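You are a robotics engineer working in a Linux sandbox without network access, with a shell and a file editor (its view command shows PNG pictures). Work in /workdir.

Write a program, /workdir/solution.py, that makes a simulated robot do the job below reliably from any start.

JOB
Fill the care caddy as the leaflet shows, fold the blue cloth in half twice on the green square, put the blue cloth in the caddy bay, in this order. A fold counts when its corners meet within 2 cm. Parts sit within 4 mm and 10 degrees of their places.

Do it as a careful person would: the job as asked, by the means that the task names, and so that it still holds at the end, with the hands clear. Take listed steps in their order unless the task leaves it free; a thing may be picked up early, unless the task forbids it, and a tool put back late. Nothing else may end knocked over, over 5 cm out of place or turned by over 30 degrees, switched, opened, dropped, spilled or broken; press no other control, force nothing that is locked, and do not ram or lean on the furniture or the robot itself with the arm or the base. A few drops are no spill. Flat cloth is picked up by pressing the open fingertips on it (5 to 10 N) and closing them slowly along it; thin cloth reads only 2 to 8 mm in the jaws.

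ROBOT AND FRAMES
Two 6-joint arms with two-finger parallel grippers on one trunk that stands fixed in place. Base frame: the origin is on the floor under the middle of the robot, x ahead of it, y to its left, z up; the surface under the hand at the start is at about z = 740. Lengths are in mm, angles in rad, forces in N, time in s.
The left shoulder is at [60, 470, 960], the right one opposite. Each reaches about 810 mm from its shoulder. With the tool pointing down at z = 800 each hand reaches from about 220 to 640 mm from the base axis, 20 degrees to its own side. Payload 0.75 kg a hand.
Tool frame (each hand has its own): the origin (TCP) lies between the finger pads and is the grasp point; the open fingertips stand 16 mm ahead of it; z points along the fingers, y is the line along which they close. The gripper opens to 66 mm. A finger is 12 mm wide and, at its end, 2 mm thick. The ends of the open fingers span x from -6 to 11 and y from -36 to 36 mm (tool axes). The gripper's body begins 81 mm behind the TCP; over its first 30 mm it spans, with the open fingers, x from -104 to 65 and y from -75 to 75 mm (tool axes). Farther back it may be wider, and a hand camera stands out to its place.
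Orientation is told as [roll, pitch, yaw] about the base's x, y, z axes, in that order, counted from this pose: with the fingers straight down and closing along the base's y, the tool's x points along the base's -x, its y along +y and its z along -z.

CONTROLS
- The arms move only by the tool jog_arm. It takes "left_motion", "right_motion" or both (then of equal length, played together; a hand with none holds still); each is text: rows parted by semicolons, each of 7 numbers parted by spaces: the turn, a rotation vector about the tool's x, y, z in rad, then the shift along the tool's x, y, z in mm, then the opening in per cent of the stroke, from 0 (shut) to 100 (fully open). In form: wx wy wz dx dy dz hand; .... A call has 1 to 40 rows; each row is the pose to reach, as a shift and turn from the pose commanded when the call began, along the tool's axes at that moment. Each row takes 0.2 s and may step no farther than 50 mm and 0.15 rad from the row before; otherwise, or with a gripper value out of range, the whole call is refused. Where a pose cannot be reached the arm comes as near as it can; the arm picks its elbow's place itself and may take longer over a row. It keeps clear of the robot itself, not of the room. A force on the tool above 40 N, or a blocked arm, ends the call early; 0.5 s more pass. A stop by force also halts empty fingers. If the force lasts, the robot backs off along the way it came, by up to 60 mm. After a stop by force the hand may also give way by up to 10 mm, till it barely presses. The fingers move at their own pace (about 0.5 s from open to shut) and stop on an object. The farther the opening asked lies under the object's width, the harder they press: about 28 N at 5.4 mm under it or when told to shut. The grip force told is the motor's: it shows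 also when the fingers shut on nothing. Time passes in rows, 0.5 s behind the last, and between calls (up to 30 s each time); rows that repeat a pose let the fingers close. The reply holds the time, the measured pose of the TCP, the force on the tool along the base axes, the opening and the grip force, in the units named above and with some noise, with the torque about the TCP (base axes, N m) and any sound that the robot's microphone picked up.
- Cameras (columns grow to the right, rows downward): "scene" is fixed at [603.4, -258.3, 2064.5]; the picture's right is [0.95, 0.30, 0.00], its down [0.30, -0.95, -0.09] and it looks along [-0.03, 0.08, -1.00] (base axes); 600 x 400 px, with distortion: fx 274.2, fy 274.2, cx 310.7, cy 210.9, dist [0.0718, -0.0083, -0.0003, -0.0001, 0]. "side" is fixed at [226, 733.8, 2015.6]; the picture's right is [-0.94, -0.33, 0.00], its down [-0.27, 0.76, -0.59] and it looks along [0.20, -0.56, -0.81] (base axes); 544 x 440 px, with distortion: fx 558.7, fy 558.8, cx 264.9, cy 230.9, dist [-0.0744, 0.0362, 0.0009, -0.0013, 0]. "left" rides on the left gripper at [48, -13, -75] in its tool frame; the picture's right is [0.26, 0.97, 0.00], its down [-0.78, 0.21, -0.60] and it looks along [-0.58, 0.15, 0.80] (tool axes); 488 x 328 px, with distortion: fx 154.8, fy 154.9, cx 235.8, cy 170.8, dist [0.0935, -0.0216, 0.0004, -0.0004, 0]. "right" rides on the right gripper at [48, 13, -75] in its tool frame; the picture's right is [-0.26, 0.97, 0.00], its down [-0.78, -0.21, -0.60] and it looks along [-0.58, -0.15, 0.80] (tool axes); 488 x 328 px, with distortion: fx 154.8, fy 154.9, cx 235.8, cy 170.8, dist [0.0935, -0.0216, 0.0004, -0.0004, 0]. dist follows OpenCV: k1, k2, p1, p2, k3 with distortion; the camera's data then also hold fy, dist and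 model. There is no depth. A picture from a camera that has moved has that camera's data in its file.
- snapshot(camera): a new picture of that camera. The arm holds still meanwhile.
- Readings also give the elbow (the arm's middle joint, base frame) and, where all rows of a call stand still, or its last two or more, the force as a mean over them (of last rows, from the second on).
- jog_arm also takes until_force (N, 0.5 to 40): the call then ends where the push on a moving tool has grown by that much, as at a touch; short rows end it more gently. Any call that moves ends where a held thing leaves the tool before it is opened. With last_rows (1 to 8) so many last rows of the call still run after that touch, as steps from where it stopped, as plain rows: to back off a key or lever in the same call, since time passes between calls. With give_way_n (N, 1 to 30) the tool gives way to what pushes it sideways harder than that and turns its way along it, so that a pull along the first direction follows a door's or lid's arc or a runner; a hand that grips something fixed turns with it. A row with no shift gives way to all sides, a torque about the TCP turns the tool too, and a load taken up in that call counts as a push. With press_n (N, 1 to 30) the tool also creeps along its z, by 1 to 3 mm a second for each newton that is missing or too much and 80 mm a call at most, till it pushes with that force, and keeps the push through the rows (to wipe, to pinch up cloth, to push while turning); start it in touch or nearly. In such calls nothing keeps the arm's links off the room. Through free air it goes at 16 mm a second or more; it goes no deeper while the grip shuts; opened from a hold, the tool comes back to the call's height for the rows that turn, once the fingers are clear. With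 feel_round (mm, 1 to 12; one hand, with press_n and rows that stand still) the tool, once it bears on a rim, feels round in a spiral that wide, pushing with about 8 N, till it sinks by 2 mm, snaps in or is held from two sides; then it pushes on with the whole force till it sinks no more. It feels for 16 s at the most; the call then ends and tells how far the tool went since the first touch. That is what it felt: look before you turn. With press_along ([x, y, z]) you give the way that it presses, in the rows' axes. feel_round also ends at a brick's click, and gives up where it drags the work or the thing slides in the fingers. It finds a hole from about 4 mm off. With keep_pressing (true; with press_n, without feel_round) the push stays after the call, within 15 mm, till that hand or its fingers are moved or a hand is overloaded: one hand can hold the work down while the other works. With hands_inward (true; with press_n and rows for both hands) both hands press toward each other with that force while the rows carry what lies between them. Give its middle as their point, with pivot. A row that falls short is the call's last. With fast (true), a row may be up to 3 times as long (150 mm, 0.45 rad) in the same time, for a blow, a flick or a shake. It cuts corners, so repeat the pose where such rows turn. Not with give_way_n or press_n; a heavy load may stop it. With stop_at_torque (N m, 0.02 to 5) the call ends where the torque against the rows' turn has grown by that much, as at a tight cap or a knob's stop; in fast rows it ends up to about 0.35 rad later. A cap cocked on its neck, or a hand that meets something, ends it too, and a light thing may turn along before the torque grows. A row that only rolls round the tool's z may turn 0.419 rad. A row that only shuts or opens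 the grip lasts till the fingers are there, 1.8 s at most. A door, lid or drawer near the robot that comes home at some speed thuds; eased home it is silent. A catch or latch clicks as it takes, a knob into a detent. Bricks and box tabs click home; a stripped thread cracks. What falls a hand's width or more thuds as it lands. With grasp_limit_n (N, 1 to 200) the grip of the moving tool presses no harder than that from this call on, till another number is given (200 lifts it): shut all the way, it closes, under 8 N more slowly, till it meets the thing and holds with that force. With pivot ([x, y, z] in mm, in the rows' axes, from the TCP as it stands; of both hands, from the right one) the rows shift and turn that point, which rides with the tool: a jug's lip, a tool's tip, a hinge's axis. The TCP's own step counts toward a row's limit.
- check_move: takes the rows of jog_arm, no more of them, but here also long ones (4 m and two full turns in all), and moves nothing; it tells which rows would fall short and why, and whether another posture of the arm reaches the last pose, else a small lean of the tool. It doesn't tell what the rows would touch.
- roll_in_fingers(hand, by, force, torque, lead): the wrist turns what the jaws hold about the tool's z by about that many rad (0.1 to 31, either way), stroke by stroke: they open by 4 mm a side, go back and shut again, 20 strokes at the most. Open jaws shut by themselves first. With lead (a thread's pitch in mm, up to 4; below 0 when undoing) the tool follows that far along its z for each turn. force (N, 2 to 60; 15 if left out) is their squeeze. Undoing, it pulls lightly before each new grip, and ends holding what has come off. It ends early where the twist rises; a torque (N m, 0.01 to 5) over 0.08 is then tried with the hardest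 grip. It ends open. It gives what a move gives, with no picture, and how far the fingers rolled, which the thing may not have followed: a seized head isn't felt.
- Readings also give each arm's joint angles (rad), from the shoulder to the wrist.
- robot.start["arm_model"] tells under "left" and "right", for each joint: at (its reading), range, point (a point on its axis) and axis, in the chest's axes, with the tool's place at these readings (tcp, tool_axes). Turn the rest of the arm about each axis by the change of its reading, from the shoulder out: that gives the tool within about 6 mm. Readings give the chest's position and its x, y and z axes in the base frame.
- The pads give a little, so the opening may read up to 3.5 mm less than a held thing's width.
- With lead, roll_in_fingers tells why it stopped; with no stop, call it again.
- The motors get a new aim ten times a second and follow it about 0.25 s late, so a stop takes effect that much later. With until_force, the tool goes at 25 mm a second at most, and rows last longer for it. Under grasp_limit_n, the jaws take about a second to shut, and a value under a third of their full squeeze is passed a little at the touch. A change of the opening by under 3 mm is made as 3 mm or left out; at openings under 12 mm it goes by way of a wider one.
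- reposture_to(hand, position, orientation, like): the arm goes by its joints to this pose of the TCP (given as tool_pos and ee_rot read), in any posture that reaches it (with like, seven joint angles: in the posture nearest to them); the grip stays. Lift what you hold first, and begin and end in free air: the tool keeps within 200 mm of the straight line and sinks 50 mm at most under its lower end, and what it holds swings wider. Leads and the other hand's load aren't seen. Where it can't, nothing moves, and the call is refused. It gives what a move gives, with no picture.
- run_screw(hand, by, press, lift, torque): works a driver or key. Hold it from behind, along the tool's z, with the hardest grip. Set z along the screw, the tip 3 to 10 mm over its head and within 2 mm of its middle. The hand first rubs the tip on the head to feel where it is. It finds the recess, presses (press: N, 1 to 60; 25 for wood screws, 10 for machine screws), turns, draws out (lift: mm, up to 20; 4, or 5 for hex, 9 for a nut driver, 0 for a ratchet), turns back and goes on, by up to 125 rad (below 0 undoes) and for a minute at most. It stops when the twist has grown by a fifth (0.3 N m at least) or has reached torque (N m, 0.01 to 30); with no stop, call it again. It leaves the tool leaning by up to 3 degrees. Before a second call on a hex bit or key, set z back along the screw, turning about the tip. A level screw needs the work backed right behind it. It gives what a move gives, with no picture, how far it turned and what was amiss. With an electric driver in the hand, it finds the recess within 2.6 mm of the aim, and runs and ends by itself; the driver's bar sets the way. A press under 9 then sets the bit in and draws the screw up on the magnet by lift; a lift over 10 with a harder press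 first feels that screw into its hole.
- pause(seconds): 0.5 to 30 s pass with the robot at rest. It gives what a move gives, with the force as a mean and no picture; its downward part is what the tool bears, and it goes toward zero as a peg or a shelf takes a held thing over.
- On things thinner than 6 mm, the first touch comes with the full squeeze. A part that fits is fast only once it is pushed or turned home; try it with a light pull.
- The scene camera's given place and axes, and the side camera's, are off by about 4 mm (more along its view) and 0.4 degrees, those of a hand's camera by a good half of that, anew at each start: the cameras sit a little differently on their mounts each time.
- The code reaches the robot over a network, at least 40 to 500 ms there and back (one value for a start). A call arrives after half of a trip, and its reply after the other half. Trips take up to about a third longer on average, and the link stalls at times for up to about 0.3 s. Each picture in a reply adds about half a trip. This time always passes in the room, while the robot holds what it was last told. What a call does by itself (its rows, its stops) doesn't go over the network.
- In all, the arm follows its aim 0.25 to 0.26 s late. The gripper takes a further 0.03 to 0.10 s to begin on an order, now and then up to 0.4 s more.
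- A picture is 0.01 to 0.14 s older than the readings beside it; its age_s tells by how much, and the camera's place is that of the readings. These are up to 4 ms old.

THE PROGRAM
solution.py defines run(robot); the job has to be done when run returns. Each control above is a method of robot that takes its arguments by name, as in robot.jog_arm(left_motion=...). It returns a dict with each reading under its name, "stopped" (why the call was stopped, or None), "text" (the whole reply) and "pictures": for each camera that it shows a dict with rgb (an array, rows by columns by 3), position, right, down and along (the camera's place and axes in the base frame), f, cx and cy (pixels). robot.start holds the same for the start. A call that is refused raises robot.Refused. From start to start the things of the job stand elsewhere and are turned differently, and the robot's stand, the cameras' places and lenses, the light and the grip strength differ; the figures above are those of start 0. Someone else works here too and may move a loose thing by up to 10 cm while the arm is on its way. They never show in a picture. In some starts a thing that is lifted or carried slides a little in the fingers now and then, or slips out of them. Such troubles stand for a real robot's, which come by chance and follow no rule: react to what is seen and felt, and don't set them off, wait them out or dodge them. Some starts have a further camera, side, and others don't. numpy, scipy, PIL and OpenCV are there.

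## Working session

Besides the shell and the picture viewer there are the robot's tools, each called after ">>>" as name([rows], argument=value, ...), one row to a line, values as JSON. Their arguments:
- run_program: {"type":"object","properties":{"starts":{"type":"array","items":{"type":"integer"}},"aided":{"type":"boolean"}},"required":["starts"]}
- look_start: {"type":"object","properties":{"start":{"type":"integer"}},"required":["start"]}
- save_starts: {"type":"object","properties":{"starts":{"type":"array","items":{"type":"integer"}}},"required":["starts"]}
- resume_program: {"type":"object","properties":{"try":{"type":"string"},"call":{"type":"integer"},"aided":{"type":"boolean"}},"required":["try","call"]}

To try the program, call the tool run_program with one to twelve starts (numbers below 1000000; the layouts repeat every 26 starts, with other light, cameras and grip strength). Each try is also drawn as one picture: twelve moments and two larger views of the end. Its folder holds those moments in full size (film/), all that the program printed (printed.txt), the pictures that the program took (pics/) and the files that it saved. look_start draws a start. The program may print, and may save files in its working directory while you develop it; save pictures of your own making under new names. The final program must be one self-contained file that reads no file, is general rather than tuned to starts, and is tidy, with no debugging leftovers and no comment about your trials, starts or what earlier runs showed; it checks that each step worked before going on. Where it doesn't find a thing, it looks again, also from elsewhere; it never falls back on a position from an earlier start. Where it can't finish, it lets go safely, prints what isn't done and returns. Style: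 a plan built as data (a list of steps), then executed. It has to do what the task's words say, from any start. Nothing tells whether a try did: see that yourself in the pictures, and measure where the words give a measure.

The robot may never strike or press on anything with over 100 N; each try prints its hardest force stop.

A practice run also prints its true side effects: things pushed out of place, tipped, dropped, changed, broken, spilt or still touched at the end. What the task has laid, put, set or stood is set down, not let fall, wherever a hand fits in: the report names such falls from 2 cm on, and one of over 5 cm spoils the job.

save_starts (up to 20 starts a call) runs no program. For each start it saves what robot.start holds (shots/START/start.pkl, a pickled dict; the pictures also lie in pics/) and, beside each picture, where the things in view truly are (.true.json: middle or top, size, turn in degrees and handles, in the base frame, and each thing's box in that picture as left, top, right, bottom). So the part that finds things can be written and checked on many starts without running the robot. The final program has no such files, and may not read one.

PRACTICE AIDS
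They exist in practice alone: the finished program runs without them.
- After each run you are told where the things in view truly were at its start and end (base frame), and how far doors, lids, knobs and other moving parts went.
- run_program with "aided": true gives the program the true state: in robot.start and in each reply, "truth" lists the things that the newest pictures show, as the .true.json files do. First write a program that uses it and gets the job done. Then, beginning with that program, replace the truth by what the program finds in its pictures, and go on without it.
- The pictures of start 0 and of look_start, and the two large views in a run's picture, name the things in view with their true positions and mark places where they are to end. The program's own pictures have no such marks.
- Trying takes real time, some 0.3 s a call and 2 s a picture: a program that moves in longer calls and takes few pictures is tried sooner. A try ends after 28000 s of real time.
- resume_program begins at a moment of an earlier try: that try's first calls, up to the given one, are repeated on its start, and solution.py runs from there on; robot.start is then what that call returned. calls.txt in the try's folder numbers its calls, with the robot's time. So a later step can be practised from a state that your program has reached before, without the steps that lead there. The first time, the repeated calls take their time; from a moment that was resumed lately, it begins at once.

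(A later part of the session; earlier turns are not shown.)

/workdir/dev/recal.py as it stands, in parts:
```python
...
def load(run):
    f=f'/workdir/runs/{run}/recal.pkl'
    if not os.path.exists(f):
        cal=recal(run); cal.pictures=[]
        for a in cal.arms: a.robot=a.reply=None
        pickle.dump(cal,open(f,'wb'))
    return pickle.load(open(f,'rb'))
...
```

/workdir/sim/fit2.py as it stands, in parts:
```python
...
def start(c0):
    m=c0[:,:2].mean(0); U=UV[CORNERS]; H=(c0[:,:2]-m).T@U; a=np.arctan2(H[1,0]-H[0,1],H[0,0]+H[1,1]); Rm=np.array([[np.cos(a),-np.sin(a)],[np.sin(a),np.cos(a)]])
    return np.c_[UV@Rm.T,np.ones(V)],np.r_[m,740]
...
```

```bash
cd /workdir; cat src/60_handling.py src/65_filling.py; cat dev/wrap.py dev/view.py; tail -n 3 v/8a.txt; tail -n 3 v/8b.txt
```

```text
# ---------------------------------------------------------------- choosing how to hold a part

TILTS = [sign * tilt for tilt in (0, 10, 20, 30, 40, 50, 57, 65, 75, 90, 105, 120) for sign in (1, -1)][1:]
PICK_GAPS, RELEASE_GAP = (6.5, 14.0), 4.5         # between each opened finger and a part
EASY = 75.0                       # the cost up to which no better way is looked for


def hand_points(opening):
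    return np.vstack([HAND_POINTS, finger_points(opening)])


def held_at(part, frame):
    """The point of the tool that goes on the part's axis: near the fingertips for what is low."""
    return np.array([2.5, 0, 12.0 if part.middle(frame)[2] < TABLE + 21 else 0.0])


def holds(arm, part, frame, point, blocks, tilts=TILTS, gaps=(RELEASE_GAP,)):
    """For each tilt against its axis, the best way to hold the part at this pose: cost, tool pose and opening."""
    best, hands = {}, {opening: hand_points(opening) for opening in np.minimum(2 * (part.radius + np.array(gaps)), STROKE)}
    blocks = [block for block in blocks if block.distance(frame[:3, 3]) < 300]
    down = bearing(frame[:3, :3].T @ -UP)
    for tilt in tilts:
        for heading in range(0, 360, 12) if frame[2, 2] > 0.8 else [down + 180 * (tilt < 0)]:
            tool = frame @ tool_pose(UP * part.grip, heading, tilt) @ pose(-point)
            if tool[2, 2] > -0.2 or arm.slack(tool) < 0 or arm.slack(shifted(tool, 90 * UP)) < -6:
                continue
            body = apply(tool, HAND_POINTS)
            if body[:, 2].min() < TABLE + 10 or clearance(body, part.blocks(frame)) < 3:
                continue
            joints = np.abs(arm.joints_for(tool))
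            strain = np.degrees(np.arccos(min(-tool[2, 2], 1))) / 3 + 100 / (arm.slack(tool) + 8) + 3 * joints[3] + 2 * joints[5]
            for opening, points in hands.items():
                points = apply(tool, points)
                room = clearance(points, blocks)
                if room > 4 and points[:, 2].min() > TABLE - 1:
                    way = strain + 100 / room + 60 / (opening - 2 * part.radius + 3), tool, opening
                    best[tilt] = min(best.get(tilt, way), way, key=lambda option: option[0])
    return best


@dataclass
class Move:
    """A way for one arm to take a part to a pose."""
    cost: float
    arm: Arm
    part: Part
    goal: np.ndarray
    pick: np.ndarray
    place: np.ndarray
    opening: float


def cheapest(moves):
    return min(filter(None, moves), key=lambda move: move.cost, default=None)


def joined(arm, part, goal, picks, places):
    return cheapest(Move(cost + places[tilt][0], arm, part, goal, pick, places[tilt][1], opening)
                    for tilt, (cost, pick, opening) in picks.items() if tilt in places)


def moves_to(arms, part, goals, blocks):
    """The best move of the part to each of these poses that one of the arms can take it to."""
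    point = held_at(part, part.pose)
    picks = {arm: holds(arm, part, part.pose, point, blocks, gaps=PICK_GAPS) for arm in arms}
    for goal in goals if any(picks.values()) else ():
        move = cheapest(joined(arm, part, goal, picks[arm], holds(arm, part, goal, point, blocks, list(picks[arm])))
                        for arm in arms if picks[arm])
        if move:
            yield move


def resting_poses(bench, part, blocks, near_y):
    """Poses of the part on the free table before the caddy, those with most room and near that y first."""
    spots = apply(bench.caddy, table_grid((-210, -134), (-420, 141), 15, TABLE - DECK).reshape(-1, 3))
    room = np.min([block.distance(spots + 30 * UP) for block in blocks], 0)
    chosen = []
    for k in np.argsort(0.3 * np.abs(spots[:, 1] - near_y) + 0.1 * spots[:, 0] - np.minimum(room, 90)):
        if room[k] > part.radius + 18 and len(chosen) < 8 and all(norm(spots[k] - spot) > 40 for spot in chosen):
            chosen.append(spots[k])
            lying = [] if part.upright else [lying_pose(part, heading) for heading in range(0, 360, 45)]
            for frame in [np.eye(4)] + lying:
                frame = shifted(frame, spots[k] - apply(frame, UP * part.height / 2) * [1, 1, 0])
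                if clearance(apply(frame, np.linspace(0, part.height, 6)[:, None] * UP), blocks) > part.radius + 10:
                    yield frame


def way_home(bench, part, blocks):
    """The move that takes the part home, or to where the left arm can take it home from."""
    left, goal, places = bench.left, bench.goal(part), {}
    best = next(moves_to([left], part, [goal], blocks), None)
    if best and best.cost < EASY:
        return best
    for count, move in enumerate(moves_to(bench.arms, part, resting_poses(bench, part, blocks, 10), blocks)):
        point = held_at(part, move.goal)
        if point[2] not in places:
            places[point[2]] = holds(left, part, goal, point, blocks)
        picks = holds(left, part, move.goal, point, blocks, list(places[point[2]]), gaps=PICK_GAPS)
        onward = joined(left, part, goal, picks, places[point[2]])
        if onward:
            move.cost = 25 + (move.cost + onward.cost) / 2
            best = cheapest([best, move])
        if best and best.cost < EASY + count / 2:
            break
    return best


def move_aside(bench, part, keep_off):
    """A move of the part to a free place outside these blocks."""
    blocks = bench.blocks(part)
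    for near_y in (bench.caddy[1, 3] + 90, part.pose[1, 3]):
        move = next(moves_to(bench.arms, part, resting_poses(bench, part, blocks + keep_off, near_y), blocks), None)
        if move:
            return move
    return None


def next_move(bench, part):
    """The next move on the part's way home; that may be to set aside a part that is in the hand's way."""
    others = sorted((other for other in bench.loose() if other is not part and other.pose is not None),
                    key=lambda other: norm(other.middle() - part.middle()))
    for count in range(min(len(others), 3) + 1):
        for hindrances in itertools.combinations(others, count):
            move = way_home(bench, part, bench.blocks(part, *hindrances))
            if move and not hindrances:
                return move
            for other in hindrances if move else ():
                aside = move_aside(bench, other, [Block(pose(part.middle(frame)), (85, 200), round=True)
                                                  for frame in (part.pose, move.goal)])
                if aside:
                    return aside
    raise Trouble(f"there is no way to take hold of the {part.name}")


# ---------------------------------------------------------------- moving parts

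def travel(arm, tool, blocks, load=np.zeros((0, 3)), speed=200):
    """Go to a pose: straight up, across at the least height that is clear of the blocks, and straight down."""
    points, start = np.vstack([hand_points(max(arm.opening, arm.width)), load]), arm.tool
    for height in np.arange(max(start[2, 3], tool[2, 3]), TRAVEL + 160, 12):
        way = arm.arc(at_height(start, height), at_height(tool, height))
        swept = np.array([apply(arm.true_pose(way(s)), points) for s in np.linspace(0, 1, 25)])
        if swept[..., 2].min() > TABLE + 25 and clearance(swept, blocks) > 14:
            break
    else:
        height = max(start[2, 3], tool[2, 3], TRAVEL + 40)
    arrived = height < start[2, 3] + 2 or arm.lift(height, 0.6 * speed)
    arrived = arrived and arm.swing(at_height(tool, height), speed)
    if not (arrived and (height < tool[2, 3] + 2 or arm.lift(tool[2, 3], 0.6 * speed))):
        raise Trouble(f"the {arm.name} arm was stopped: {arm.reply['stopped'] or 'out of reach'}")


def refit(part, frame, picture, spread, axes=np.eye(3)):
    """The part's pose near this one in a close picture, and how well the picture agrees with it."""
    frame, _ = fit(part.edges, frame, [picture], spread, (8, 5, 3, 2, 1.5), axes)
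    score = agreement(part, frame, [picture])
    print("   refit %s %.2f" % (part.name, score))
    return frame, score


def pick(bench, move):
    """Take the part as planned, after a look from above and one between the fingers; returns its pose in the tool."""
    arm, part, tool = move.arm, move.part, move.pick
    bench.use(arm)
    top = TABLE + (part.height if part.upright else 2 * part.radius)
    rise_by = max(top + 30 - apply(tool, FINGERTIP * UP)[2], 60)
    eye = (apply(tool, arm.mount[:3, 3]) - part.middle()) * [1, 1, 0]
    back = unit(eye) * max(-0.5 * rise_by * unit(eye) @ tool[:3, 2], 55 - norm(eye), 0) * (top > TABLE + 60)
    arm.opening = move.opening
    travel(arm, shifted(tool, rise_by * UP + back), bench.blocks())
    for spread in (7.0, 2.5):
        picture = arm.look()
        seen, score = refit(part, part.pose, picture, resting_spread(part.pose, spread))
        if score < 0.4 or norm(part.middle(seen) - part.middle()) > 2 * spread:
            raise Trouble(f"the {part.name} is not where it was")
        if not part.upright and right_way_round(part, seen, [picture]) < -0.4:
            raise Trouble(f"the {part.name} lies the other way round")
        tool, part.pose = carried(tool, part.pose, seen, part.grip * UP), seen
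        if spread > 5:
            if norm(back) > 8:
                arm.swing(shifted(tool, rise_by * UP), 100)
            arm.line(shifted(tool, 10 * UP), 80)
    arm.settle(tool, FINGERTIP * UP, (2.0, 2.0), tries=3)
    arm.lower(shifted(tool, UP), FINGERTIP * UP, (1.0, 2.0), step=5)
    held = inverse(arm.tool) @ part.pose
    print("   before closing", (arm.tool - tool)[:3, 3])
    arm.set_opening(0)
    print("   width", arm.width)
    if not holding(arm, part):
        arm.set_opening(move.opening)
        raise Trouble(f"the fingers did not close on the {part.name}")
    axis = held[:3, 2] * [1, 0, 1]
    return carried(held, held, pose(part.middle(held) * [1, 0, 1] - part.grip * unit(axis),
                                    np.c_[np.zeros((3, 2)), unit(axis)]))


def holding(arm, part):
    return arm.opening == 0 and 2 * part.radius - 6 < arm.width < 2 * part.radius + 3


def in_hand(part, held, picture):
    """The held part's pose in the tool as the picture shows it, even if it has slid or turned between the fingers."""
    axes, expected = picture.tool[:3, :3], picture.tool @ held
    seen, score = refit(part, expected, picture, (1.5, 0.3, 0.7, 0.5, 3, 0.5), axes)
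    for slide in (0, 5, 10) if score < 0.55 else ():
        other, better = refit(part, shifted(expected, -slide * UP), picture, (4, 0.3, 5, 0.5, 12, 0.5), axes)
        if better > score + 0.12:
            seen, score = other, better - 0.11
    print("   in hand", (inverse(picture.tool) @ seen - held)[:3, 3], np.degrees(turn_vector(inverse(picture.tool) @ seen @ inverse(held))))
    return inverse(picture.tool) @ seen if score > 0.3 else held


def carry(bench, arm, part, held, tool):
    """Take the held part through the air to this pose of the tool."""
    load = apply(held, np.vstack([part.radius * circle(8) + height * UP for height in np.linspace(0, part.height, 5)]))
    travel(arm, tool, bench.blocks(part), load, 160)
    arm.settle(tool, held[:3, 3], (2.5, 2.0), tries=2)
    if not holding(arm, part):
        raise Trouble(f"the {part.name} slipped out of the fingers")


def let_go(arm, part):
    arm.snapped = False
    arm.line(arm.tool, 50)
    arm.set_opening(2 * (part.radius + RELEASE_GAP), 2)
    arm.lift(arm.tool[2, 3] + 35, 70)


def set_down(bench, arm, part, held, tool, goal):
    """Set the held part down on the table, holding it much as at that pose of the tool."""
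    carry(bench, arm, part, held, shifted(carried(tool, tool @ held, goal), 16 * UP))
    held = in_hand(part, held, arm.look())
    arm.lower(shifted(carried(tool, tool @ held, goal), -12 * UP), held[:3, 3], (3.0, 2.0))
    let_go(arm, part)
    part.pose, score = refit(part, goal, arm.look(), resting_spread(goal, 5))
    DEBUG(bench, arm, part, None, goal)
    if score < 0.4:
        raise Trouble(f"the {part.name} is not where it was set down")


def insert(bench, move, held):
    """Lower the held part into its pocket, or press it on until it snaps; try anew where it meets the rim."""
    arm, part, pushed = move.arm, move.part, move.part.name in SEATS
    depth = bench.parts[SEATS[part.name][0]].height - SEATS[part.name][1] if pushed else DECK - FLOOR
    carry(bench, arm, part, held, shifted(carried(move.place, move.place @ held, move.goal), (depth + 14) * UP))
    for attempt in range(7):
        picture = arm.look()
        held = in_hand(part, held, picture)
        goal = bench.sight_caddy(picture) @ inverse(bench.caddy) @ bench.goal(part)
        tool, foot, allowed = carried(move.place, move.place @ held, goal), held[:3, 3], (0.6, 2.0)

        def short():
            return (arm.tool @ held - goal)[2, 3]

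        arm.lower(shifted(tool, (depth + 5) * UP), foot, allowed)
        print("   settled", arm.settle(tool, foot, allowed, tries=4), (arm.tool @ held - goal)[:3, 3])
        arm.lower(shifted(tool, -12 * UP), foot, allowed)
        print("   lowered", (arm.tool @ held - goal)[:3, 3], arm.force)
        if attempt >= 4 and short() > 0.65 * depth:
            arm.set_opening(0, 2, press_n=5, feel_round=4, press_along=list(-arm.tool[2, :3].round(4)))
            print("FELT", (arm.tool @ held - goal)[:3, 3], arm.force)
        if pushed and (short() < 0.65 * depth or attempt >= 2):
            arm.lower(shifted(tool, -12 * UP), foot, allowed, push=17 + 2 * attempt)
            print("   pushed", (arm.tool @ held - goal)[:3, 3], arm.force)
        if not holding(arm, part):
            raise Trouble(f"the {part.name} slipped out of the fingers")
        if arm.snapped or (short() < depth / 2 and (not pushed or attempt >= 3)):
            break
        print("RETRY", part.name, (arm.tool @ held - goal)[:3, 3])
        DEBUG(bench, arm, part, held, goal)
        arm.lift(tool[2, 3] + depth + 16, 60)
    else:
        raise Trouble(f"the {part.name} does not go into its place")
    let_go(arm, part)
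    part.pose, part.home = bench.goal(part), True
    seen, score = refit(part, part.pose, arm.look(), (2, 2, 2, 2, 2, 0))
    print("   seen", (seen - goal)[:3, 3], np.degrees(np.arccos(min(seen[2, 2], 1))))
    DEBUG(bench, arm, part, None, goal)


def make_move(bench, move):
    """Carry out a move; if it fails with the part still in hand, put that back where it was."""
    arm, part = move.arm, move.part
    held = pick(bench, move)
    origin, tool = part.pose, arm.tool
    try:
        if norm(move.goal - bench.goal(part)) < 1:
            insert(bench, move, held)
        else:
            set_down(bench, arm, part, held, move.place, move.goal)
    except Trouble:
        if holding(arm, part):
            set_down(bench, arm, part, held, tool, origin)
        raise


def fill(bench, name):
    """Bring one part to its place in the caddy."""
    part = bench.parts[name]
    for _ in range(9):
        try:
            if part.pose is None:
                bench.survey(part)
                REPORT(bench)
            if part.pose is None:
                raise Trouble(f"the {name} is not to be seen")
            move = next_move(bench, part)
            print("  move", move.part.name, move.arm.name, "cost %.0f" % move.cost, move.goal[:3, 3], "tilt %.0f" % np.degrees(np.arccos(min(1, -move.place[2, 2]))))
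            make_move(bench, move)
            if part.home:
                return
        except Trouble as trouble:
            print(f"looking again, since {trouble}")
            part.pose = None
    raise Trouble(f"the {name} could not be brought to its place")


def DEBUG(*args):
    pass


def REPORT(*args):
    pass


import pickle, time, sys, traceback, glob, os
import numpy as np
np.set_printoptions(linewidth=200,suppress=True,precision=1)
class Rec:
    def __init__(s,robot): s._r=robot; s.start=robot.start; s.Refused=robot.Refused; s.log=[]; s.base=0; s.truth={t['name']:t for t in robot.start.get('truth',[])}
    def __reduce__(s): return (dict,())
    def __getattr__(s,n):
        if n.startswith('_'): raise AttributeError(n)
        def call(**kw):
            r=getattr(s._r,n)(**kw); s.log.append((n,kw,r))
            for t in r.get('truth',[]) or []: s.truth[t['name']]=t
            extra=[l for l in r['text'].split('\n') if not l.startswith(('left_','right_','chest','clock','left joints','right joints','taken','stops so far'))]
            if extra or r['stopped']: print('   [%d]'%(s.base+len(s.log)),r['stopped'],extra)
            return r
        return call
    def checkpoint(s,state,name=''):
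        import lib
        n=s.base+len(s.log); print(f'== checkpoint {n} {name}')
        pickle.dump((n,state,s.truth,s.log[-1][2].get('clock')),open(f'ck_{n:04d}.pkl','wb'))
    def restore(s,path):
        s.base,state,s.truth,_=pickle.load(open(path,'rb')); return state
class Tee:
    """Everything goes to full.txt; only lines that are not indented (or all, with VERBOSE) go to the console."""
    def __init__(s,out): s.out=out; s.f=open('full.txt','w'); s.buf=''
    def write(s,t):
        s.f.write(t); s.f.flush(); s.buf+=t
        while '\n' in s.buf:
            l,s.buf=s.buf.split('\n',1)
            if VERBOSE[0] or not l.startswith((' ','==')) or l.startswith('  File'): s.out.write(l+'\n')
    def flush(s): s.out.flush()
VERBOSE=[False]
def recorded(f):
    def g(robot):
        r=Rec(robot); t=time.time(); out=sys.stdout; sys.stdout=Tee(out)
        try: f(r)
        except Exception: traceback.print_exc(file=sys.stdout)
        finally: pickle.dump((r.start,r.log),open('log.pkl','wb')); print('calls %d wall %.0f cpu %.0f'%(len(r.log),time.time()-t,time.process_time())); sys.stdout=out
    return g
from lib import *
def bgr(p,gain=200,gam=.8): return (p.rgb[...,::-1].clip(0,9)**gam*gain).clip(0,255).astype(np.uint8).copy()
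def grid(ims,cols,out='/workdir/v/a.png',sc=1):
    ims=[cv2.resize(i,None,fx=sc,fy=sc,interpolation=cv2.INTER_AREA if sc<1 else cv2.INTER_CUBIC) for i in ims]
    H=max(i.shape[0] for i in ims);W=max(i.shape[1] for i in ims)
    ims=[cv2.copyMakeBorder(i,0,H-i.shape[0]+2,0,W-i.shape[1]+2,0) for i in ims]
    while len(ims)%cols: ims.append(ims[0]*0)
    cv2.imwrite(out,np.vstack([np.hstack(ims[i:i+cols]) for i in range(0,len(ims),cols)]))
def label(im,t,at=(3,12)): cv2.putText(im,str(t),at,0,.42,(0,0,0),3); cv2.putText(im,str(t),at,0,.42,(0,255,255),1); return im
def top(p,xr,yr,res=1.5,z=TABLE,gain=200):
    """view from above: x up, y to the left"""
    x,y=np.meshgrid(np.arange(xr[1],xr[0],-res),np.arange(yr[1],yr[0],-res),indexing='ij')
    uv=p.pixels(np.stack([x,y,x*0+z],-1)); im=p.sample(p.rgb,uv)*(0.3+0.7*p.shows(uv))[...,None]
    return (im[...,::-1].clip(0,9)**.8*gain).clip(0,255).astype(np.uint8).copy()
def top_px(P,xr,yr,res=1.5): return (int(round((yr[1]-P[1])/res)),int(round((xr[1]-P[0])/res)))
def overlay(p,part,F,half=40,sc=3,edges=True):
    u,v=p.pixels(apply(F,UP*min(part.height,60)/2)).round(); im=cv2.resize(cv2.getRectSubPix(bgr(p),(2*half+1,2*half+1),(float(u),float(v))),None,fx=sc,fy=sc,interpolation=cv2.INTER_CUBIC)
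    if edges:
        e=part.edges(apply(inverse(F),p.eye)).moved(F); h=p.find_edges(e,1.5); at=p.pixels(e.points); ok=h.found&(abs(np.sum((at-h.pixels)*h.across,1))<1)
        for q,o in zip((at-[u,v]+half+.5)*sc-.5,ok): cv2.circle(im,tuple(q.round().astype(int).tolist()),1,(255,0,0) if o else (0,0,255),-1)
    return im
def from_truth(cal,truth,p): return apply(cal.caddy@inverse(flat_pose(*truth['care caddy']['centre'][:2],0,DECK)),p)
it 50 best 30.1 median 47.6 sigma 0.30 t 709
[[137, -31, 50], [-30, -28, 84], [-8, 38, 122], [-4, 120, 24], [133, 21, 169], [43, 108, 67], [13, 124, 17]] 151
3/2/4 3/2/2 10/3/9 13/52/33 7/4/7 3/13/11 1/1/2 17/161/92 5/7/22 1/11/10 2/1/2 4/150/91 3/4/4 7/6/6 3/2/3 5/57/46 2/7/9 6/6/6 6/12/12 2/57/44 10/16/15 4/5/4 0/1/1 2/103/71
it 50 best 32.7 median 55.2 sigma 0.30 t 734
[[79, -37, 75], [-12, -23, 100], [7, 56, 128], [-7, 134, 27], [153, 2, 124], [46, 107, 68], [13, 122, 17]] 153
3/2/3 7/18/30 1/8/6 7/17/23 5/0/4 12/31/32 1/2/2 8/143/90 3/1/22 5/29/29 1/25/2 8/80/67 7/8/46 6/5/5 0/6/5 7/69/58 17/19/41 12/13/18 2/1/2 16/54/50 8/14/14 17/10/24 1/1/1 17/107/77
```

View /workdir/start0/pics/000_scene.png

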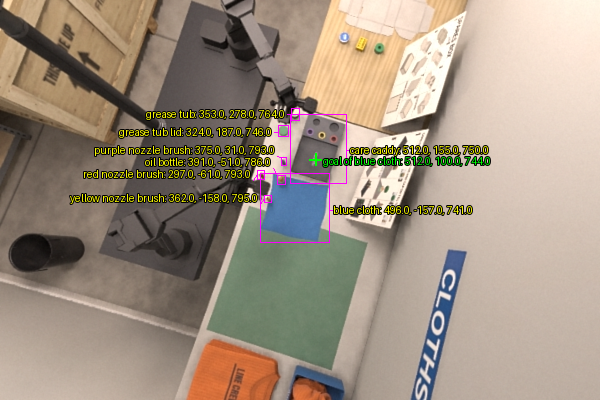

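```bash
cd /workdir; cat sim/o8.py; cat sim/g.py; cat sim/real.py; cat v/8a.txt | tail -n 9; python -c "
import pickle;s=pickle.load(open('shots/0/start.pkl','rb'));print(s['arm_model']['right']['range'])"
```

```text
from sim.real import *
NAME=sys.argv[1] if len(sys.argv)>1 else 'a'
W0={'a':[[145,-38,45],[-1,-26,60],[-3,37,111],[-45,135,25],[75,50,117],[45,105,70]],'b':[[125,-20,90],[0,-26,110],[-10,60,90],[40,170,40],[130,50,110],[45,100,85]]}[NAME]
YAW=[205,195,170,140,150,140,130]
def plan(z):
    W=np.array(W0)+[22,22,16]*z[1:19].reshape(-1,3); W[:,2]=W[:,2].clip(22)
    W=np.r_[W,[[13+3*z[19],124+3*z[20],17]]]; return np.c_[W,YAW,[0]*6+[15]],np.clip(170*np.exp(.25*z[0]),70,220)
def run(z,seed,ims=None):
    r=shake(seed); c.reset(); W,speed=plan(z); grab([2],int(r.choice([22,25,28]))); W[:,:3]+=r.normal(0,2,(len(W),3))
    drive(route(1,W[:-1]),speed); ims is not None and ims.append(side(az=70)); drive(route(1,W[-1:]),85); c.release(.4); g=quality(); ims is not None and ims.append(top('%.0f %.0f %.0f %.0f'%g))
    return np.sqrt(.7*g[0]+g[1]+g[2]+.5*g[3]+.1*abs(slid()[1])+.03*slid()[0])
def f(z,it): return np.mean([run(z,it*3+k) for k in range(3)])**2+.03*z@z
def report(z,best):
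    pickle.dump(z,open(f'sim/o8{NAME}.pkl','wb')); ims=[]; W,v=plan(z); print(W[:,:3].round().astype(int).tolist(),round(v)); out=[]
    for seed in range(24): run(z,seed,ims if seed<6 else None); out.append('%.0f/%.0f/%.0f'%tuple(np.array(quality())[[0,1,3]]))
    print(*out,flush=True); grid(ims,6,f'v/o8{NAME}.png',.8)
if __name__=='__main__': cma(f,np.zeros(21),1,int(sys.argv[2]),lam=20,show=25,report=report,seeded=True,pool=False)
"""corner grasps; the edge x=+140 is folded towards -x: A=2 -> D=3, B=1 -> C=0"""
from sim.fold import *
from lib import unit,level,bearing,UP,norm,blend
def material(uv):
    P=UV[TRI]; e1,e2,q=P[:,1]-P[:,0],P[:,2]-P[:,0],uv-P[:,0]; cr=lambda a,b:a[:,0]*b[:,1]-a[:,1]*b[:,0]
    det=cr(e1,e2); u,v=cr(q,e2)/det,cr(e1,q)/det; b=np.c_[1-u-v,u,v]; k=b.min(1).argmax(); return TRI[k],b[k]
def frame(p,yaw,lean=0):
    """x across, y along the closing line (inward at the pinch, outward at the goal), z up the fingers"""
    return pose(p,turn([0,0,np.radians(yaw-90)])@turn([-np.radians(lean),0,0]))
_h={}
def grab(ks,inner=28):
    hits=[];loc=[]
    for n,k in enumerate(ks):
        if (k,inner) not in _h:
            q=UV[CORNERS[k]]; d=-unit(q); a=np.array([-d[1],d[0]]); _h[k,inner]=[(material(q+d*(inner-z)+a*x),z) for z in(0,6,12) for x in(-5,5)]
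        for h,z in _h[k,inner]: hits.append(h); loc.append((z,n))
    at=c.pin(*zip(*hits),k=.15); loc=np.array(loc,float); tip=at[loc[:,0]==0].mean(0); inw=unit((tip-at[loc[:,0]==12].mean(0))*[1,1,0]); tip[2]=min(tip[2],3*len(ks))
    F=frame(tip,bearing(inw)); L0=(at-tip)@F[:3,:3]; L1=np.c_[np.sign(L0[:,0])*5,2.2*(loc[:,1]-loc[:,1].mean()),loc[:,0]+1]
    for u in np.linspace(0,1,13)[1:]:
        th=u*np.pi/2; c.advance((L0*(1-u)+u*np.c_[L1[:,0],L1[:,1]*np.sin(th)-L1[:,2]*np.cos(th),L1[:,2]*np.sin(th)])@F[:3,:3].T+tip)
    c.local=L1; c.tip=F; c.at=np.r_[tip,bearing(inw),0]; return tip,bearing(inw)
def to(*ws,speed=110):
    for w in ws:
        w=np.array(w,float); w[2]=max(w[2],6); t=max(norm(w[:3]-c.at[:3])/speed,norm(w[3:]-c.at[3:])/60,.1); n=int(np.ceil(t/.15))
        c.through([frame(q[:3],*q[3:]) for q in np.linspace(c.at,w,n+1)[1:]],.15); c.at=w
def near(a,b): return b+(a-b+180)%360-180
def arc(goal,out,apex,lean=20,short=28,h=16,sharp=0,n=12,each=None):
    a=c.at.copy(); e=np.r_[(goal-short*level(out))[:2],h]; out=near(out,a[3])
    for u in np.linspace(0,1,n+1)[1:]:
        th=np.pi*u; to(np.r_[a[:3]+(e-a[:3])*((1-sharp)*(1-np.cos(th))/2+sharp*u)+np.sin(th)*UP*(apex-h/2),a[3]+(out-a[3])*min(1,u/.85),lean*np.clip(2.5*u-1.5,0,1)]); each and each(u)
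def top(t=''): return label(draw(c.x,0,90,200,400),t)
def side(t='',az=60,el=30):
    T=c.tip.copy(); T[:3,2]*=-1; return label(draw(c.x,az,el,200,400,(0,0,30),T),t)
def show(): return c.corners().round().astype(int).tolist()
def bottom_frame():
    """origin: the middle of the bottom's open edge; x towards the crease"""
    k=c.corners(); y=unit((k[3]-k[0])*[1,1,0]); return (k[0]+k[3])/2*[1,1,0],np.cross(y,UP),y
def place(sgn,w):
    """w: along from the open edge, out from the middle line to the corner's side, height, yaw (as for side +), lean"""
    o,x,y=bottom_frame(); return np.r_[(o+w[0]*x+sgn*w[1]*y)[:2],w[2],near(bearing(x)+sgn*w[3],c.at[3]),w[4]]
def result():
    k=c.corners(); return norm(k[2]-k[3]),norm(k[1]-k[0]),np.linalg.norm(c.x-c.x[IDX[::-1].ravel()],axis=1).mean()
def slid():
    o,x,y=bottom_frame(); return norm(o-[-140,0,0]),bearing(x)
_cfg={}
def shake(seed,amount=1):
    """one of 48 variants of the cloth; returns a generator for the other noise"""
    k=seed%48
    if k not in _cfg:
        r=np.random.default_rng(k+1000); n=r.standard_normal(9).clip(-1.7,1.7); u=(k*.618)%1
        c.config(ell=16*np.exp(.12*n[0]),mu=.37*np.exp(.1*n[1]),mucc=1.2*np.exp(.12*n[2]),shear=.22*np.exp(.6*n[3]),twist=.45+.12*n[4],spread=(.8-.7*u)*np.exp(.3*n[5]),squash=.002*np.exp(.8*n[6]),
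                 bfric=.1+.6*u,soft=2*u*np.exp(.4*n[7]),hard=1.1-.7*u,air=3,push=.15,mode=k%4)
        _cfg[k]=c.p,{q:c.j.get(q) for q in('nedge','nbend')},{q:c.a[q].copy() for q in 'EA EB EL EK ED BA BB BC BK BL'.split()}
    p,cnt,arr=_cfg[k]; c.p=p; c.j.set(**{q:int(v) for q,v in cnt.items()},mu=p['mu'],mucc=p['mucc'],spread=p['spread']*CELL,**{q:p[q] for q in('bfric','soft','hard')})
    for q,v in arr.items(): c.a[q][:]=v
    return np.random.default_rng(seed)
def grab_at(p,inw):
    """every layer under the inner finger at p is caught, with what lies outward of it stood up in the jaws"""
    hits=[];loc=[]; H=c.under(np.r_[p[:2],0]); H.sort(key=lambda h:h[1]@c.x[h[0],2]); a=np.array([-inw[1],inw[0]])
    for n,(tri,b) in enumerate(H):
        J=(UV[tri[1:]]-UV[tri[0]]).T@np.linalg.pinv((c.x[tri[1:],:2]-c.x[tri[0],:2]).T); q=b@UV[tri]
        for z in(0,10,20):
            for x in(-5,5):
                m=q+unit(J@-inw[:2])*z+unit(J@a)*x
                if abs(m).max()<=140: hits.append(material(m)); loc.append((z,n,x))
    if len(hits)<2: return False
    at=c.pin(*zip(*hits),k=.15); loc=np.array(loc,float); tip=np.r_[p[:2],2*len(H)]
    F=frame(tip,bearing(inw)); L0=(at-tip)@F[:3,:3]; L1=np.c_[-loc[:,2],2.3*(loc[:,1]-(len(H)-1)/2),loc[:,0]+1]
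    for u in np.linspace(0,1,17)[1:]:
        th=u*np.pi/2; off=L1[:,1]; Lr=np.c_[L1[:,0],off*np.sin(th)-L1[:,2]*np.cos(th),L1[:,2]*np.sin(th)+off*np.cos(th)]; k=min(1,2*u)
        c.advance((L0*(1-k)+k*Lr)@F[:3,:3].T+tip)
    c.local=L1; c.tip=F; c.at=np.r_[tip,bearing(inw),0]; return len(H)
"""episodes of the real runs and their replay in the model"""
from sim.g import *
from dev.fold import polyline,tipped,TABLE,signal_of,table_grid,TIP,apply,turn_vector,inverse
import pickle,glob
RES=5
def episodes(pattern):
    out=[]
    for r in sorted(glob.glob(f'/workdir/runs/{pattern}/shots.pkl')):
        shots,data=pickle.load(open(r,'rb')); k=0; ep=None
        for d in data:
            if d[0]=='flat': ep=dict(run=r.split('/')[-2],flat=d[1],steps=[]); out.append(ep); continue
            if d[0]=='see':
                tag,p,im,cor,topz=shots[k]; k+=1; mask=None
                if im is not None:
                    m=cor.mean(0); g=table_grid((m[0]-220,m[0]+220),(m[1]-220,m[1]+220),RES,TABLE+4); uv=p.pixels(g)
                    mask=(g[0,0,:2],signal_of(p.sample(p.rgb,uv),'blue')>.08,p.shows(uv),im)
                d=('see',cor,tag,topz-TABLE,mask)
            if ep is not None: ep['steps'].append(d)
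    return out
def lay_flat(cor):
    m=cor[:,:2].mean(0); u,_,vt=np.linalg.svd((cor[:,:2]-m).T@UV[CORNERS]); c.reset(np.c_[UV@(u@vt).T+m,np.ones(V)])
def drive(ws,speed,tau=.17):
    """as the arm does it: rows of 0.2 s that ease in and out, followed with a lag"""
    ws=np.array(ws,float); d=np.diff(ws,axis=0); t=np.cumsum(np.r_[0,np.maximum(np.maximum(np.linalg.norm(d[:,:3],axis=1)/min(speed*.2,44),np.linalg.norm(d[:,3:],axis=1)/7.16),1e-6)])
    n=int(np.ceil(t[-1]))+3; pace=np.minimum(np.minimum(np.arange(1,n+1),np.arange(n,0,-1))/2.5,1); u=np.cumsum(pace)/pace.sum()*t[-1]
    rows=np.array([np.interp(np.r_[u,u[-1]],t,v) for v in ws.T]).T; at=c.at.copy(); P=[]; k=1-np.exp(-.2/tau)*.6
    for q in [*rows,rows[-1]]: at=at+(q-at)*k; P.append(frame(at[:3],*at[3:]))
    c.through(P,.2); c.at=at
def silhouette(origin,shape):
    im=np.zeros(shape,np.uint8)
    for tri in ((c.x[TRI][...,1::-1]-origin[::-1])/RES*8).round().astype(np.int32): cv2.fillConvexPoly(im,tri,1,cv2.LINE_8,3)
    return im>0
def replay(ep,takes=1,ims=None,inner=25):
    lay_flat(ep['flat']); out=[]; low=np.array([0,0,TABLE]); last=ep['flat']
    for d in ep['steps']:
        if d[0]=='take':
            if takes==0 or d[3]<.8: break
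            takes-=1; k=np.argmin(np.linalg.norm(last[:,:2]-(d[1]-34*d[2])[:2],axis=1)-.8*last[:,2]); grab([k],inner)
        elif d[0]=='go':
            ws=d[1].copy(); ws[:,2]-=TABLE; ws[:,3]+=near(ws[0,3],c.at[3])-ws[0,3]; ws[-1,:3]=d[3]-low; ws[0]=c.at; drive(ws,d[2])
        elif d[0]=='free': c.release(.5)
        elif d[0]=='see':
            last=d[1]; e=np.linalg.norm(c.corners()-(last-low),axis=1); area=top=0
            if d[4] is not None:
                o,blue,ok,im=d[4]; area=((silhouette(o,blue.shape)^blue)&ok).sum()*RES**2/800; top=c.x[:,2].max()-d[3]
                if ims is not None: ims+=[im,label(draw(c.x,0,90,190,380,last.mean(0)),'%.0f/%.0f'%(c.x[:,2].max(),d[3]))]
            out.append((e.mean(),area,top))
    return np.array(out)
def grab_edge(t,inner=20):
    """the far edge, t from its middle towards A"""
    q=np.array([140.,t]); hits=[];loc=[]
    for z in(0,6,12):
        for x in(-5,5): hits.append(material(q+[-(inner-z),x])); loc.append(z)
    at=c.pin(*zip(*hits),k=.15); loc=np.array(loc,float); tip=at[loc==0].mean(0); inw=unit((tip-at[loc==12].mean(0))*[1,1,0])
    F=frame(tip,bearing(inw)); L0=(at-tip)@F[:3,:3]; L1=np.c_[np.sign(L0[:,0])*5,0*loc,loc+1]
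    for u in np.linspace(0,1,13)[1:]:
        th=u*np.pi/2; c.advance((L0*(1-u)+u*np.c_[L1[:,0],-L1[:,2]*np.cos(th),L1[:,2]*np.sin(th)])@F[:3,:3].T+tip)
    c.local=L1; c.tip=F; c.at=np.r_[tip,bearing(inw),0]
IDEAL=np.c_[140-abs(UV[:,0]),UV[:,1]]
def quality():
    """gap at A, gap at B, mean and 90th percentile of the deviation from a flat fold"""
    o,x,y=bottom_frame(); p=(c.x-o)@np.array([x,y]).T; e=np.linalg.norm(p-IDEAL,axis=1); k=c.corners()
    return norm((k[2]-k[3])[:2]),norm((k[1]-k[0])[:2]),e.mean(),np.percentile(e,92)
def route(sg,W):
    a=c.at; ws=[a]
    for w in W: c.at=ws[-1]; ws.append(place(sg,w))
    c.at=a; return ws
it 25 best 27.1 median 68.3 sigma 0.48 t 348
[[131, -36, 41], [-28, -21, 74], [-11, 42, 108], [-33, 117, 36], [121, 39, 165], [33, 113, 65], [13, 124, 17]] 184
2/2/2 3/2/2 2/7/5 20/66/31 7/3/7 6/23/20 1/1/2 25/184/101 2/9/5 9/20/37 2/27/2 1/77/65 2/6/5 7/6/7 4/73/18 4/65/54 7/22/43 4/9/8 4/7/8 7/58/49 12/21/20 7/7/6 5/9/7 6/113/78
it 50 best 30.1 median 47.6 sigma 0.30 t 709
[[137, -31, 50], [-30, -28, 84], [-8, 38, 122], [-4, 120, 24], [133, 21, 169], [43, 108, 67], [13, 124, 17]] 151
3/2/4 3/2/2 10/3/9 13/52/33 7/4/7 3/13/11 1/1/2 17/161/92 5/7/22 1/11/10 2/1/2 4/150/91 3/4/4 7/6/6 3/2/3 5/57/46 2/7/9 6/6/6 6/12/12 2/57/44 10/16/15 4/5/4 0/1/1 2/103/71
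[[-3.05433, 3.05433], [-1.81514, 1.22173], [0.0, 0.0], [0.03491, 3.10669], [-3.05433, 3.05433], [-1.8326, 2.19911], [-3.05433, 3.05433]]
```

```bash
cd /workdir; cat sim/cloth.py; cat runs/044_start5/full.txt | head -40
```

```text
import numpy as np,cv2,os
from sim.jit import Jit
N=17; V=N*N; CELL=280/(N-1); T=2*(N-1)**2
SRC='''
def broad():
    ncand=0
    for j in range(T):
        c=(X[TA[j]]+X[TB[j]]+X[TC[j]])*0.33333
        for i in range(V):
            if sq(X[i]-c)<520.:
                if OK[j*V+i]>0 and ncand<29000:
                    CV[ncand]=i; CT[ncand]=j; ncand+=1
            else: SIDE[j*V+i]=0
def narrow():
    ncon=0
    for k in range(ncand):
        i=CV[k]; j=CT[k]; a=X[TA[j]]; e1=X[TB[j]]-a; e2=X[TC[j]]-a; p=X[i]-a
        m=cross(e1,e2); r=1./(sq(m)+1e-6); u=dot(cross(p,e2),m)*r; v=dot(cross(e1,p),m)*r; kk=j*V+i
        lo=min(min(u,v),1.-u-v); m=m*sqrt(r); h=dot(p,m)
        if lo>-0.12 and abs(h)<5. and ncon<5000:
            if SIDE[kk]==0:
                SIDE[kk]=1
                if h<0.: SIDE[kk]=2
            if SIDE[kk]==2:
                m=-m; h=-h
            if h<thick+1.2:
                w=max(1.-u-v,0.); u=max(u,0.); v=max(v,0.); r=1./(u+v+w); u*=r; v*=r; w*=r
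                KV[ncon]=i; KA[ncon]=TA[j]; KB[ncon]=TB[j]; KC[ncon]=TC[j]; KN[ncon]=m; KU[ncon]=u; KW[ncon]=w; KQ[ncon]=v
                KM[ncon]=1./(1.+u*u+v*v+w*w); ncon+=1
        else: SIDE[kk]=0
def step():
    for i in range(V):
        p=X[i]; v=(p-P[i])*fade+grav; P[i]=p; X[i]=p+v
    for k in range(nbend):
        i=BA[k]; j=BB[k]; kk=BC[k]; d=X[i]+X[kk]-X[j]*2.; h=sq(d)*BL[k]; e2=d-P[i]-P[kk]+P[j]*2.
        d=d*(BK[k]*(1.+h*h*hard)/(1.+h*soft))+e2*min(0.12,bdamp+BK[k]*bfric/sqrt(sq(e2)+1e-14))
        e1=X[i]-X[kk]; e1=e1*(BK[k]*spread*h/sqrt(sq(e1)+1.))
        X[i]+=e1-d; X[kk]-=d+e1; X[j]+=d+d
    for k in range(nedge):
        i=EA[k]; j=EB[k]; d=X[j]-X[i]; r=1./sqrt(sq(d)+1e-6); h=1.-EL[k]*r; d=d*max(h*EK[k],h*ED[k]); X[i]+=d; X[j]-=d
    for k in range(ncon):
        i=KV[k]; ia=KA[k]; ib=KB[k]; ic=KC[k]; w=KW[k]; u=KU[k]; v=KQ[k]; m=KN[k]
        d=X[i]-X[ia]*w-X[ib]*u-X[ic]*v; h=thick-dot(d,m)
        if h>0.:
            h=min(h,shove); d=d-(P[i]-P[ia]*w-P[ib]*u-P[ic]*v); d=d-m*dot(d,m)
            d=(m*h-d*min(1.,mucc*h/sqrt(sq(d)+1e-14)))*KM[k]
            X[i]+=d; X[ia]-=d*w; X[ib]-=d*u; X[ic]-=d*v
    for k in range(npin):
        ia=PA[k]; ib=PB[k]; ic=PC[k]; w=PW[k]; u=PU[k]; v=PQ[k]; PT[k]+=PD[k]
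        d=(PT[k]-X[ia]*w-X[ib]*u-X[ic]*v)*PK[k]; d=d*min(1.,cap/sqrt(sq(d)+1e-12)); X[ia]+=d*w; X[ib]+=d*u; X[ic]+=d*v
    for i in range(V):
        p=X[i]; h=1.-zof(p)
        if h>0.:
            d=(p-P[i])*plane; X[i]=p+up*h-d*min(1.,mu*h/sqrt(sq(d)+1e-14))
def run():
    broad()
    for irun in range(nouter):
        narrow()
        for jrun in range(ninner): step()
'''
A={'X':('v',V),'P':('v',V),'OK':('i',T*V),'SIDE':('i',T*V),'KN':('v',5001),'PT':('v',200),'PD':('v',200)}
for names,kind,n in(('TA TB TC','i',T),('CV CT','i',30000),('KV KA KB KC','i',5001),('KU KW KQ KM','f',5001),('BA BB BC EA EB','i',1500),('BK BL EL EK ED','f',1500),('PA PB PC','i',200),('PW PU PQ PK','f',200)):
    A.update({k:(kind,n) for k in names.split()})
IDX=np.arange(V).reshape(N,N); UV=np.stack(np.meshgrid(*[np.linspace(-140,140,N)]*2,indexing='ij'),-1).reshape(-1,2)
TRI=np.array([t for i in range(N-1) for j in range(N-1) for a,b,c,d in[(IDX[i,j],IDX[i+1,j],IDX[i+1,j+1],IDX[i,j+1])] for t in(((a,b,c),(a,c,d)) if (i+j)%2==0 else ((a,b,d),(b,c,d)))])
CORNERS=[IDX[0,0],IDX[-1,0],IDX[-1,-1],IDX[0,-1]]
DEFAULT=dict(soft=0.,bfric=0.,spread=.9,hard=1.2,stretch=100,squash=.0035,push=.2,mode=0,ell=16,twist=.5,shear=.15,mu=.39,mucc=1.12,air=3.5,bdamp=.0023)
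class Cloth:
    def __init__(s,dt=float(os.environ.get('DT',.001)),**kw):
        s.j=j=Jit(SRC,A,dict(V=V,T=T)); s.a=a=j.a; s.dt=dt; s.frame=.025
        a['TA'][:],a['TB'][:],a['TC'][:]=TRI.T
        ij=np.stack(np.divmod(np.arange(V),N),1); a['OK'][:]=(np.abs(ij[TRI][:,:,None]-ij[None,None]).sum(3).min(1)>1).ravel()
        s.config(**kw); s.reset()
    def config(s,**kw):
        s.p=p={**DEFAULT,**kw}; a=s.a; dt=s.dt; E=[];B=[]
        k=9810*p['ell']**3/CELL**4*dt*dt; sh=p['shear']*(dt/.0005)**2; st=p['stretch']*(dt/.0005)**2
        for di,dj in((1,1),(1,-1),(1,0),(0,1)):
            diag=di and dj
            for par in(0,1):
                for i in range(N):
                    for j in range(N):
                        if (i if di else j)%2==par and 0<=i+di<N and 0<=j+dj<N and (not diag or [1,(i+j)%2==0,dj>0,dj<0][p['mode']]): E.append((IDX[i,j],IDX[i+di,j+dj],CELL*np.hypot(di,dj),g:=.5*(sh/(1+sh) if diag else st/(1+st)),min(g,.5*(p['squash'] if diag else p['push'])*(dt/.0005)**2)))
            for par in(0,1,2):
                for i in range(N):
                    for j in range(N):
                        if (i if di else j)%3==par and min(i-di,j-dj,j+dj)>=0 and max(i+di,j+dj,j-dj)<N:
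                            B.append((IDX[i-di,j-dj],IDX[i,j],IDX[i+di,j+dj],k*p['twist']/4 if diag else k*(1-p['twist']/2),.25/CELL**2/(di*di+dj*dj)))
        for names,L in(('EA EB EL EK ED',E),('BA BB BC BK BL',B)):
            for n,col in zip(names.split(),zip(*L)): a[n][:len(L)]=col
        s.j.set(soft=p['soft'],bfric=p['bfric'],spread=p['spread']*CELL,hard=p['hard'],nedge=len(E),nbend=len(B),fade=1-p['air']*dt,grav=[0,0,-9810*dt*dt],bdamp=p['bdamp']*dt/.0005,thick=2.,mu=p['mu'],mucc=p['mucc'],up=[0,0,1],plane=[1,1,0],ninner=5,nouter=round(s.frame/dt/5),cap=1000*dt,shove=60*dt)
    def reset(s,x=None):
        s.a['X'][:]=0; s.a['X'][:,:3]=np.c_[UV,np.ones(V)] if x is None else x; s.a['P'][:]=s.a['X']; s.a['SIDE'][:]=0; s.unpin()
    def state(s): return s.a['X'].copy(),s.a['P'].copy(),s.a['SIDE'].astype(np.int8)
    def restore(s,st): s.a['X'][:],s.a['P'][:],s.a['SIDE'][:]=st; s.unpin()
    @property
    def x(s): return s.a['X'][:,:3].astype(float)
    def unpin(s): s.j.set(npin=0); s.n=0
    def pin(s,tris,bary,k=.5):
        n=s.n=len(tris); a=s.a; s.j.set(npin=n); tris=np.array(tris); bary=np.array(bary)
        a['PA'][:n],a['PB'][:n],a['PC'][:n]=tris.T; a['PW'][:n],a['PU'][:n],a['PQ'][:n]=bary.T; a['PK'][:n]=k/(bary**2).sum(1)
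        at=(s.x[tris]*bary[...,None]).sum(1); a['PT'][:n,:3]=at; return at
    def advance(s,targets=None):
        if s.n: s.a['PD'][:s.n,:3]=(targets-s.a['PT'][:s.n,:3])*(s.dt/s.frame)
        s.j('run')
    def wait(s,t):
        for _ in range(round(t/s.frame)): s.advance(s.a['PT'][:s.n,:3].copy())
    def under(s,p,reach=0.):
        """every layer under the point: (triangle, weights)"""
        P=s.x[TRI]; e1,e2,q=P[:,1,:2]-P[:,0,:2],P[:,2,:2]-P[:,0,:2],p[:2]-P[:,0,:2]; cr=lambda a,b:a[:,0]*b[:,1]-a[:,1]*b[:,0]
        det=cr(e1,e2)+1e-9; u,v=cr(q,e2)/det,cr(e1,q)/det; b=np.c_[1-u-v,u,v]
        return [(TRI[k],b[k]) for k in np.nonzero(b.min(1)>=0)[0]]
    def pinch(s,tip,W,t=.6):
        """tip: pose of the point between the fingertips (tool axes); both fingers stick to all layers under them"""
        hits=[];loc=[]
        for side in(-1,1):
            for x in(-5,0,5):
                h=s.under(tip[:3,3]+tip[:3,0]*x+tip[:3,1]*side*W/2); h.sort(key=lambda h:h[1]@s.x[h[0],2])
                for layer,hit in enumerate(h): hits.append(hit); loc.append((x,side,layer,len(h)))
        if not hits: return False
        loc=np.array(loc,float); at=s.pin(*zip(*hits),k=.1); layers=loc[:,3].max()
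        end=tip[:3,3]+loc[:,:1]*tip[:3,0]*[1,1,0]+(loc[:,1]*(2+2*loc[:,2]))[:,None]*tip[:3,1]; end[:,2]=1.5+2*loc[:,2]
        rel=(s.x-tip[:3,3])@tip[:3,:3]; mid=(abs(rel[:,1])<W/2-6)&(abs(rel[:,0])<40); n=round(t/s.frame)
        for k in range(n):
            if k<n/4: s.a['X'][mid,2]+=.06
            s.advance(at+(end-at)*(k+1)/n)
        rel=(s.x-tip[:3,3])@tip[:3,:3]; up=-rel[:,2]
        inside=np.nonzero((abs(rel[:,1])<9+2*layers)&(abs(rel[:,0])<9+.3*up)&(up>7))[0]
        hits+=[((i,i,i),(1.,0,0)) for i in inside]; at=s.pin(*zip(*hits),k=.1)
        s.local=(at-tip[:3,3])@tip[:3,:3]; s.local[len(loc):,1]=s.local[len(loc):,1].clip(-2*layers,2*layers); s.tip=tip
        s.move(lambda u:tip,.1); return True
    def press(s,tip,W):
        hits=[h for side in(-1,1) for x in(-5,5) for h in s.under(tip[:3,3]+tip[:3,0]*x+tip[:3,1]*side*W/2)]
        if not hits: return False
        at=s.pin(*zip(*hits),k=.1); at[:,2]=np.minimum(at[:,2],1+2*(len(hits)-1)//4); s.local=(at-tip[:3,3])@tip[:3,:3]; s.move(lambda u:tip,.2); return True
    def move(s,way,t,each=None):
        n=max(round(t/s.frame),1)
        for k in range(n):
            s.tip=way((k+1)/n); s.advance(s.local@s.tip[:3,:3].T+s.tip[:3,3] if s.n else None)
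            if each: each(k/n)
    def through(s,poses,t=.2):
        """linear steps of the held points through these poses, t seconds each"""
        s.frame,f=.05,s.frame; s.j.set(nouter=round(s.frame/s.dt/5)); n=max(round(t/s.frame),1)
        for P in poses:
            a=s.a['PT'][:s.n,:3].astype(float); b=s.local@P[:3,:3].T+P[:3,3]; s.tip=P
            for k in range(n): s.advance(a+(b-a)*(k+1)/n)
        s.frame=f; s.j.set(nouter=round(s.frame/s.dt/5))
    def release(s,t=.6): s.unpin(); s.wait(t)
    def corners(s): return s.x[CORNERS]
def draw(x,az=0,el=90,size=260,span=400,centre=(0,0,0),tip=None):
    """x up and y left when seen from above; the first top face is blue, the under face orange"""
    a,e=np.radians([az,el]); fw=np.array([np.cos(a)*np.cos(e),np.sin(a)*np.cos(e),-np.sin(e)]); rt=np.array([np.sin(a),-np.cos(a),0]); dn=np.cross(fw,rt)
    px=lambda p:((np.stack([(p-centre)@rt,(p-centre)@dn],-1)/span+.5)*size*16).astype(np.int32)
    im=np.full((size,size,3),(150,175,140),np.uint8); P=x[TRI]; n=np.cross(P[:,1]-P[:,0],P[:,2]-P[:,0]); n/=np.linalg.norm(n,axis=1)[:,None]+1e-9
    key=-(P.mean(1)@fw) if el<80 else P[:,:,2].mean(1)
    if el<80: key=key*.2+P[:,:,2].mean(1)
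    edge=(abs(UV).max(1)>139)
    for k in np.argsort(key):
        f=n[k]@fw; sh=.45+.55*abs(n[k]@[.4,.3,.86]); col=np.array((235,160,90) if f<0 else (90,170,245))*sh
        q=px(P[k]); cv2.fillConvexPoly(im,q,col.tolist(),cv2.LINE_8,4); m=edge[TRI[k]]
        if m.sum()==2 and abs(UV[TRI[k]][m][0]-UV[TRI[k]][m][1]).min()<1: cv2.line(im,*map(tuple,q[m].tolist()),(0,0,0),1,cv2.LINE_AA,4)
    for k,q in enumerate(px(x[CORNERS])//16): cv2.circle(im,tuple(q.tolist()),2,(0,0,255),-1); cv2.putText(im,str(k),tuple((q+3).tolist()),0,.35,(255,255,255),1)
    if tip is not None: cv2.line(im,*map(tuple,px(np.array([tip[:3,3],tip[:3,3]-60*tip[:3,2]])).tolist()),(30,30,30),2,cv2.LINE_AA,4)
    return im
calibrated on 17 pictures; 90% of the left camera's edges fit, 67% of the right camera's edges fit
== checkpoint 48 flat
   oneM in 34 w 1.9 1.9 slack 28 high [[39, 108, 104], [5, 151, 1], [17, -132, 3], [7, -130, 1]]
    tip [24, 133, 19] held [[17, 137, 40], [-7, 152, 1], [16, -128, 3], [8, -129, 1]]
    end [[7, 151, 3], [-7, 152, 1], [16, -128, 3], [8, -129, 1]] top 16.0
== checkpoint 63 one
M 3 [[14, -2], [8, 1]] 16.0
    end [[315, 160, 13], [48, 161, 1], [344, -104, 2], [63, -119, 1]] top 13.0
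   [74] None ['right hand out of reach, approached as far as the arm can: row 4 (row 4: joint 2 at its end (1 is at the shoulder); short by 9.0 mm and 0.0 rad)']
   [78] None ['right hand out of reach, approached as far as the arm can: row 5 (row 5: joint 2 at its end (1 is at the shoulder); short by 0.0 mm and 0.0 rad)']
   [79] None ['right hand out of reach, approached as far as the arm can: row 1 (row 1: joint 2 at its end (1 is at the shoulder); short by 4.0 mm and 0.0 rad)']
   [80] None ['right hand out of reach, approached as far as the arm can: row 4 (row 4: joint 2 at its end (1 is at the shoulder); short by 8.0 mm and 0.052 rad)']
    end [[11, -1, 14], [-178, 195, 1], [-171, -202, 2], [-372, -4, 1]] top 14.0
calls 84 wall 389 cpu 9
```

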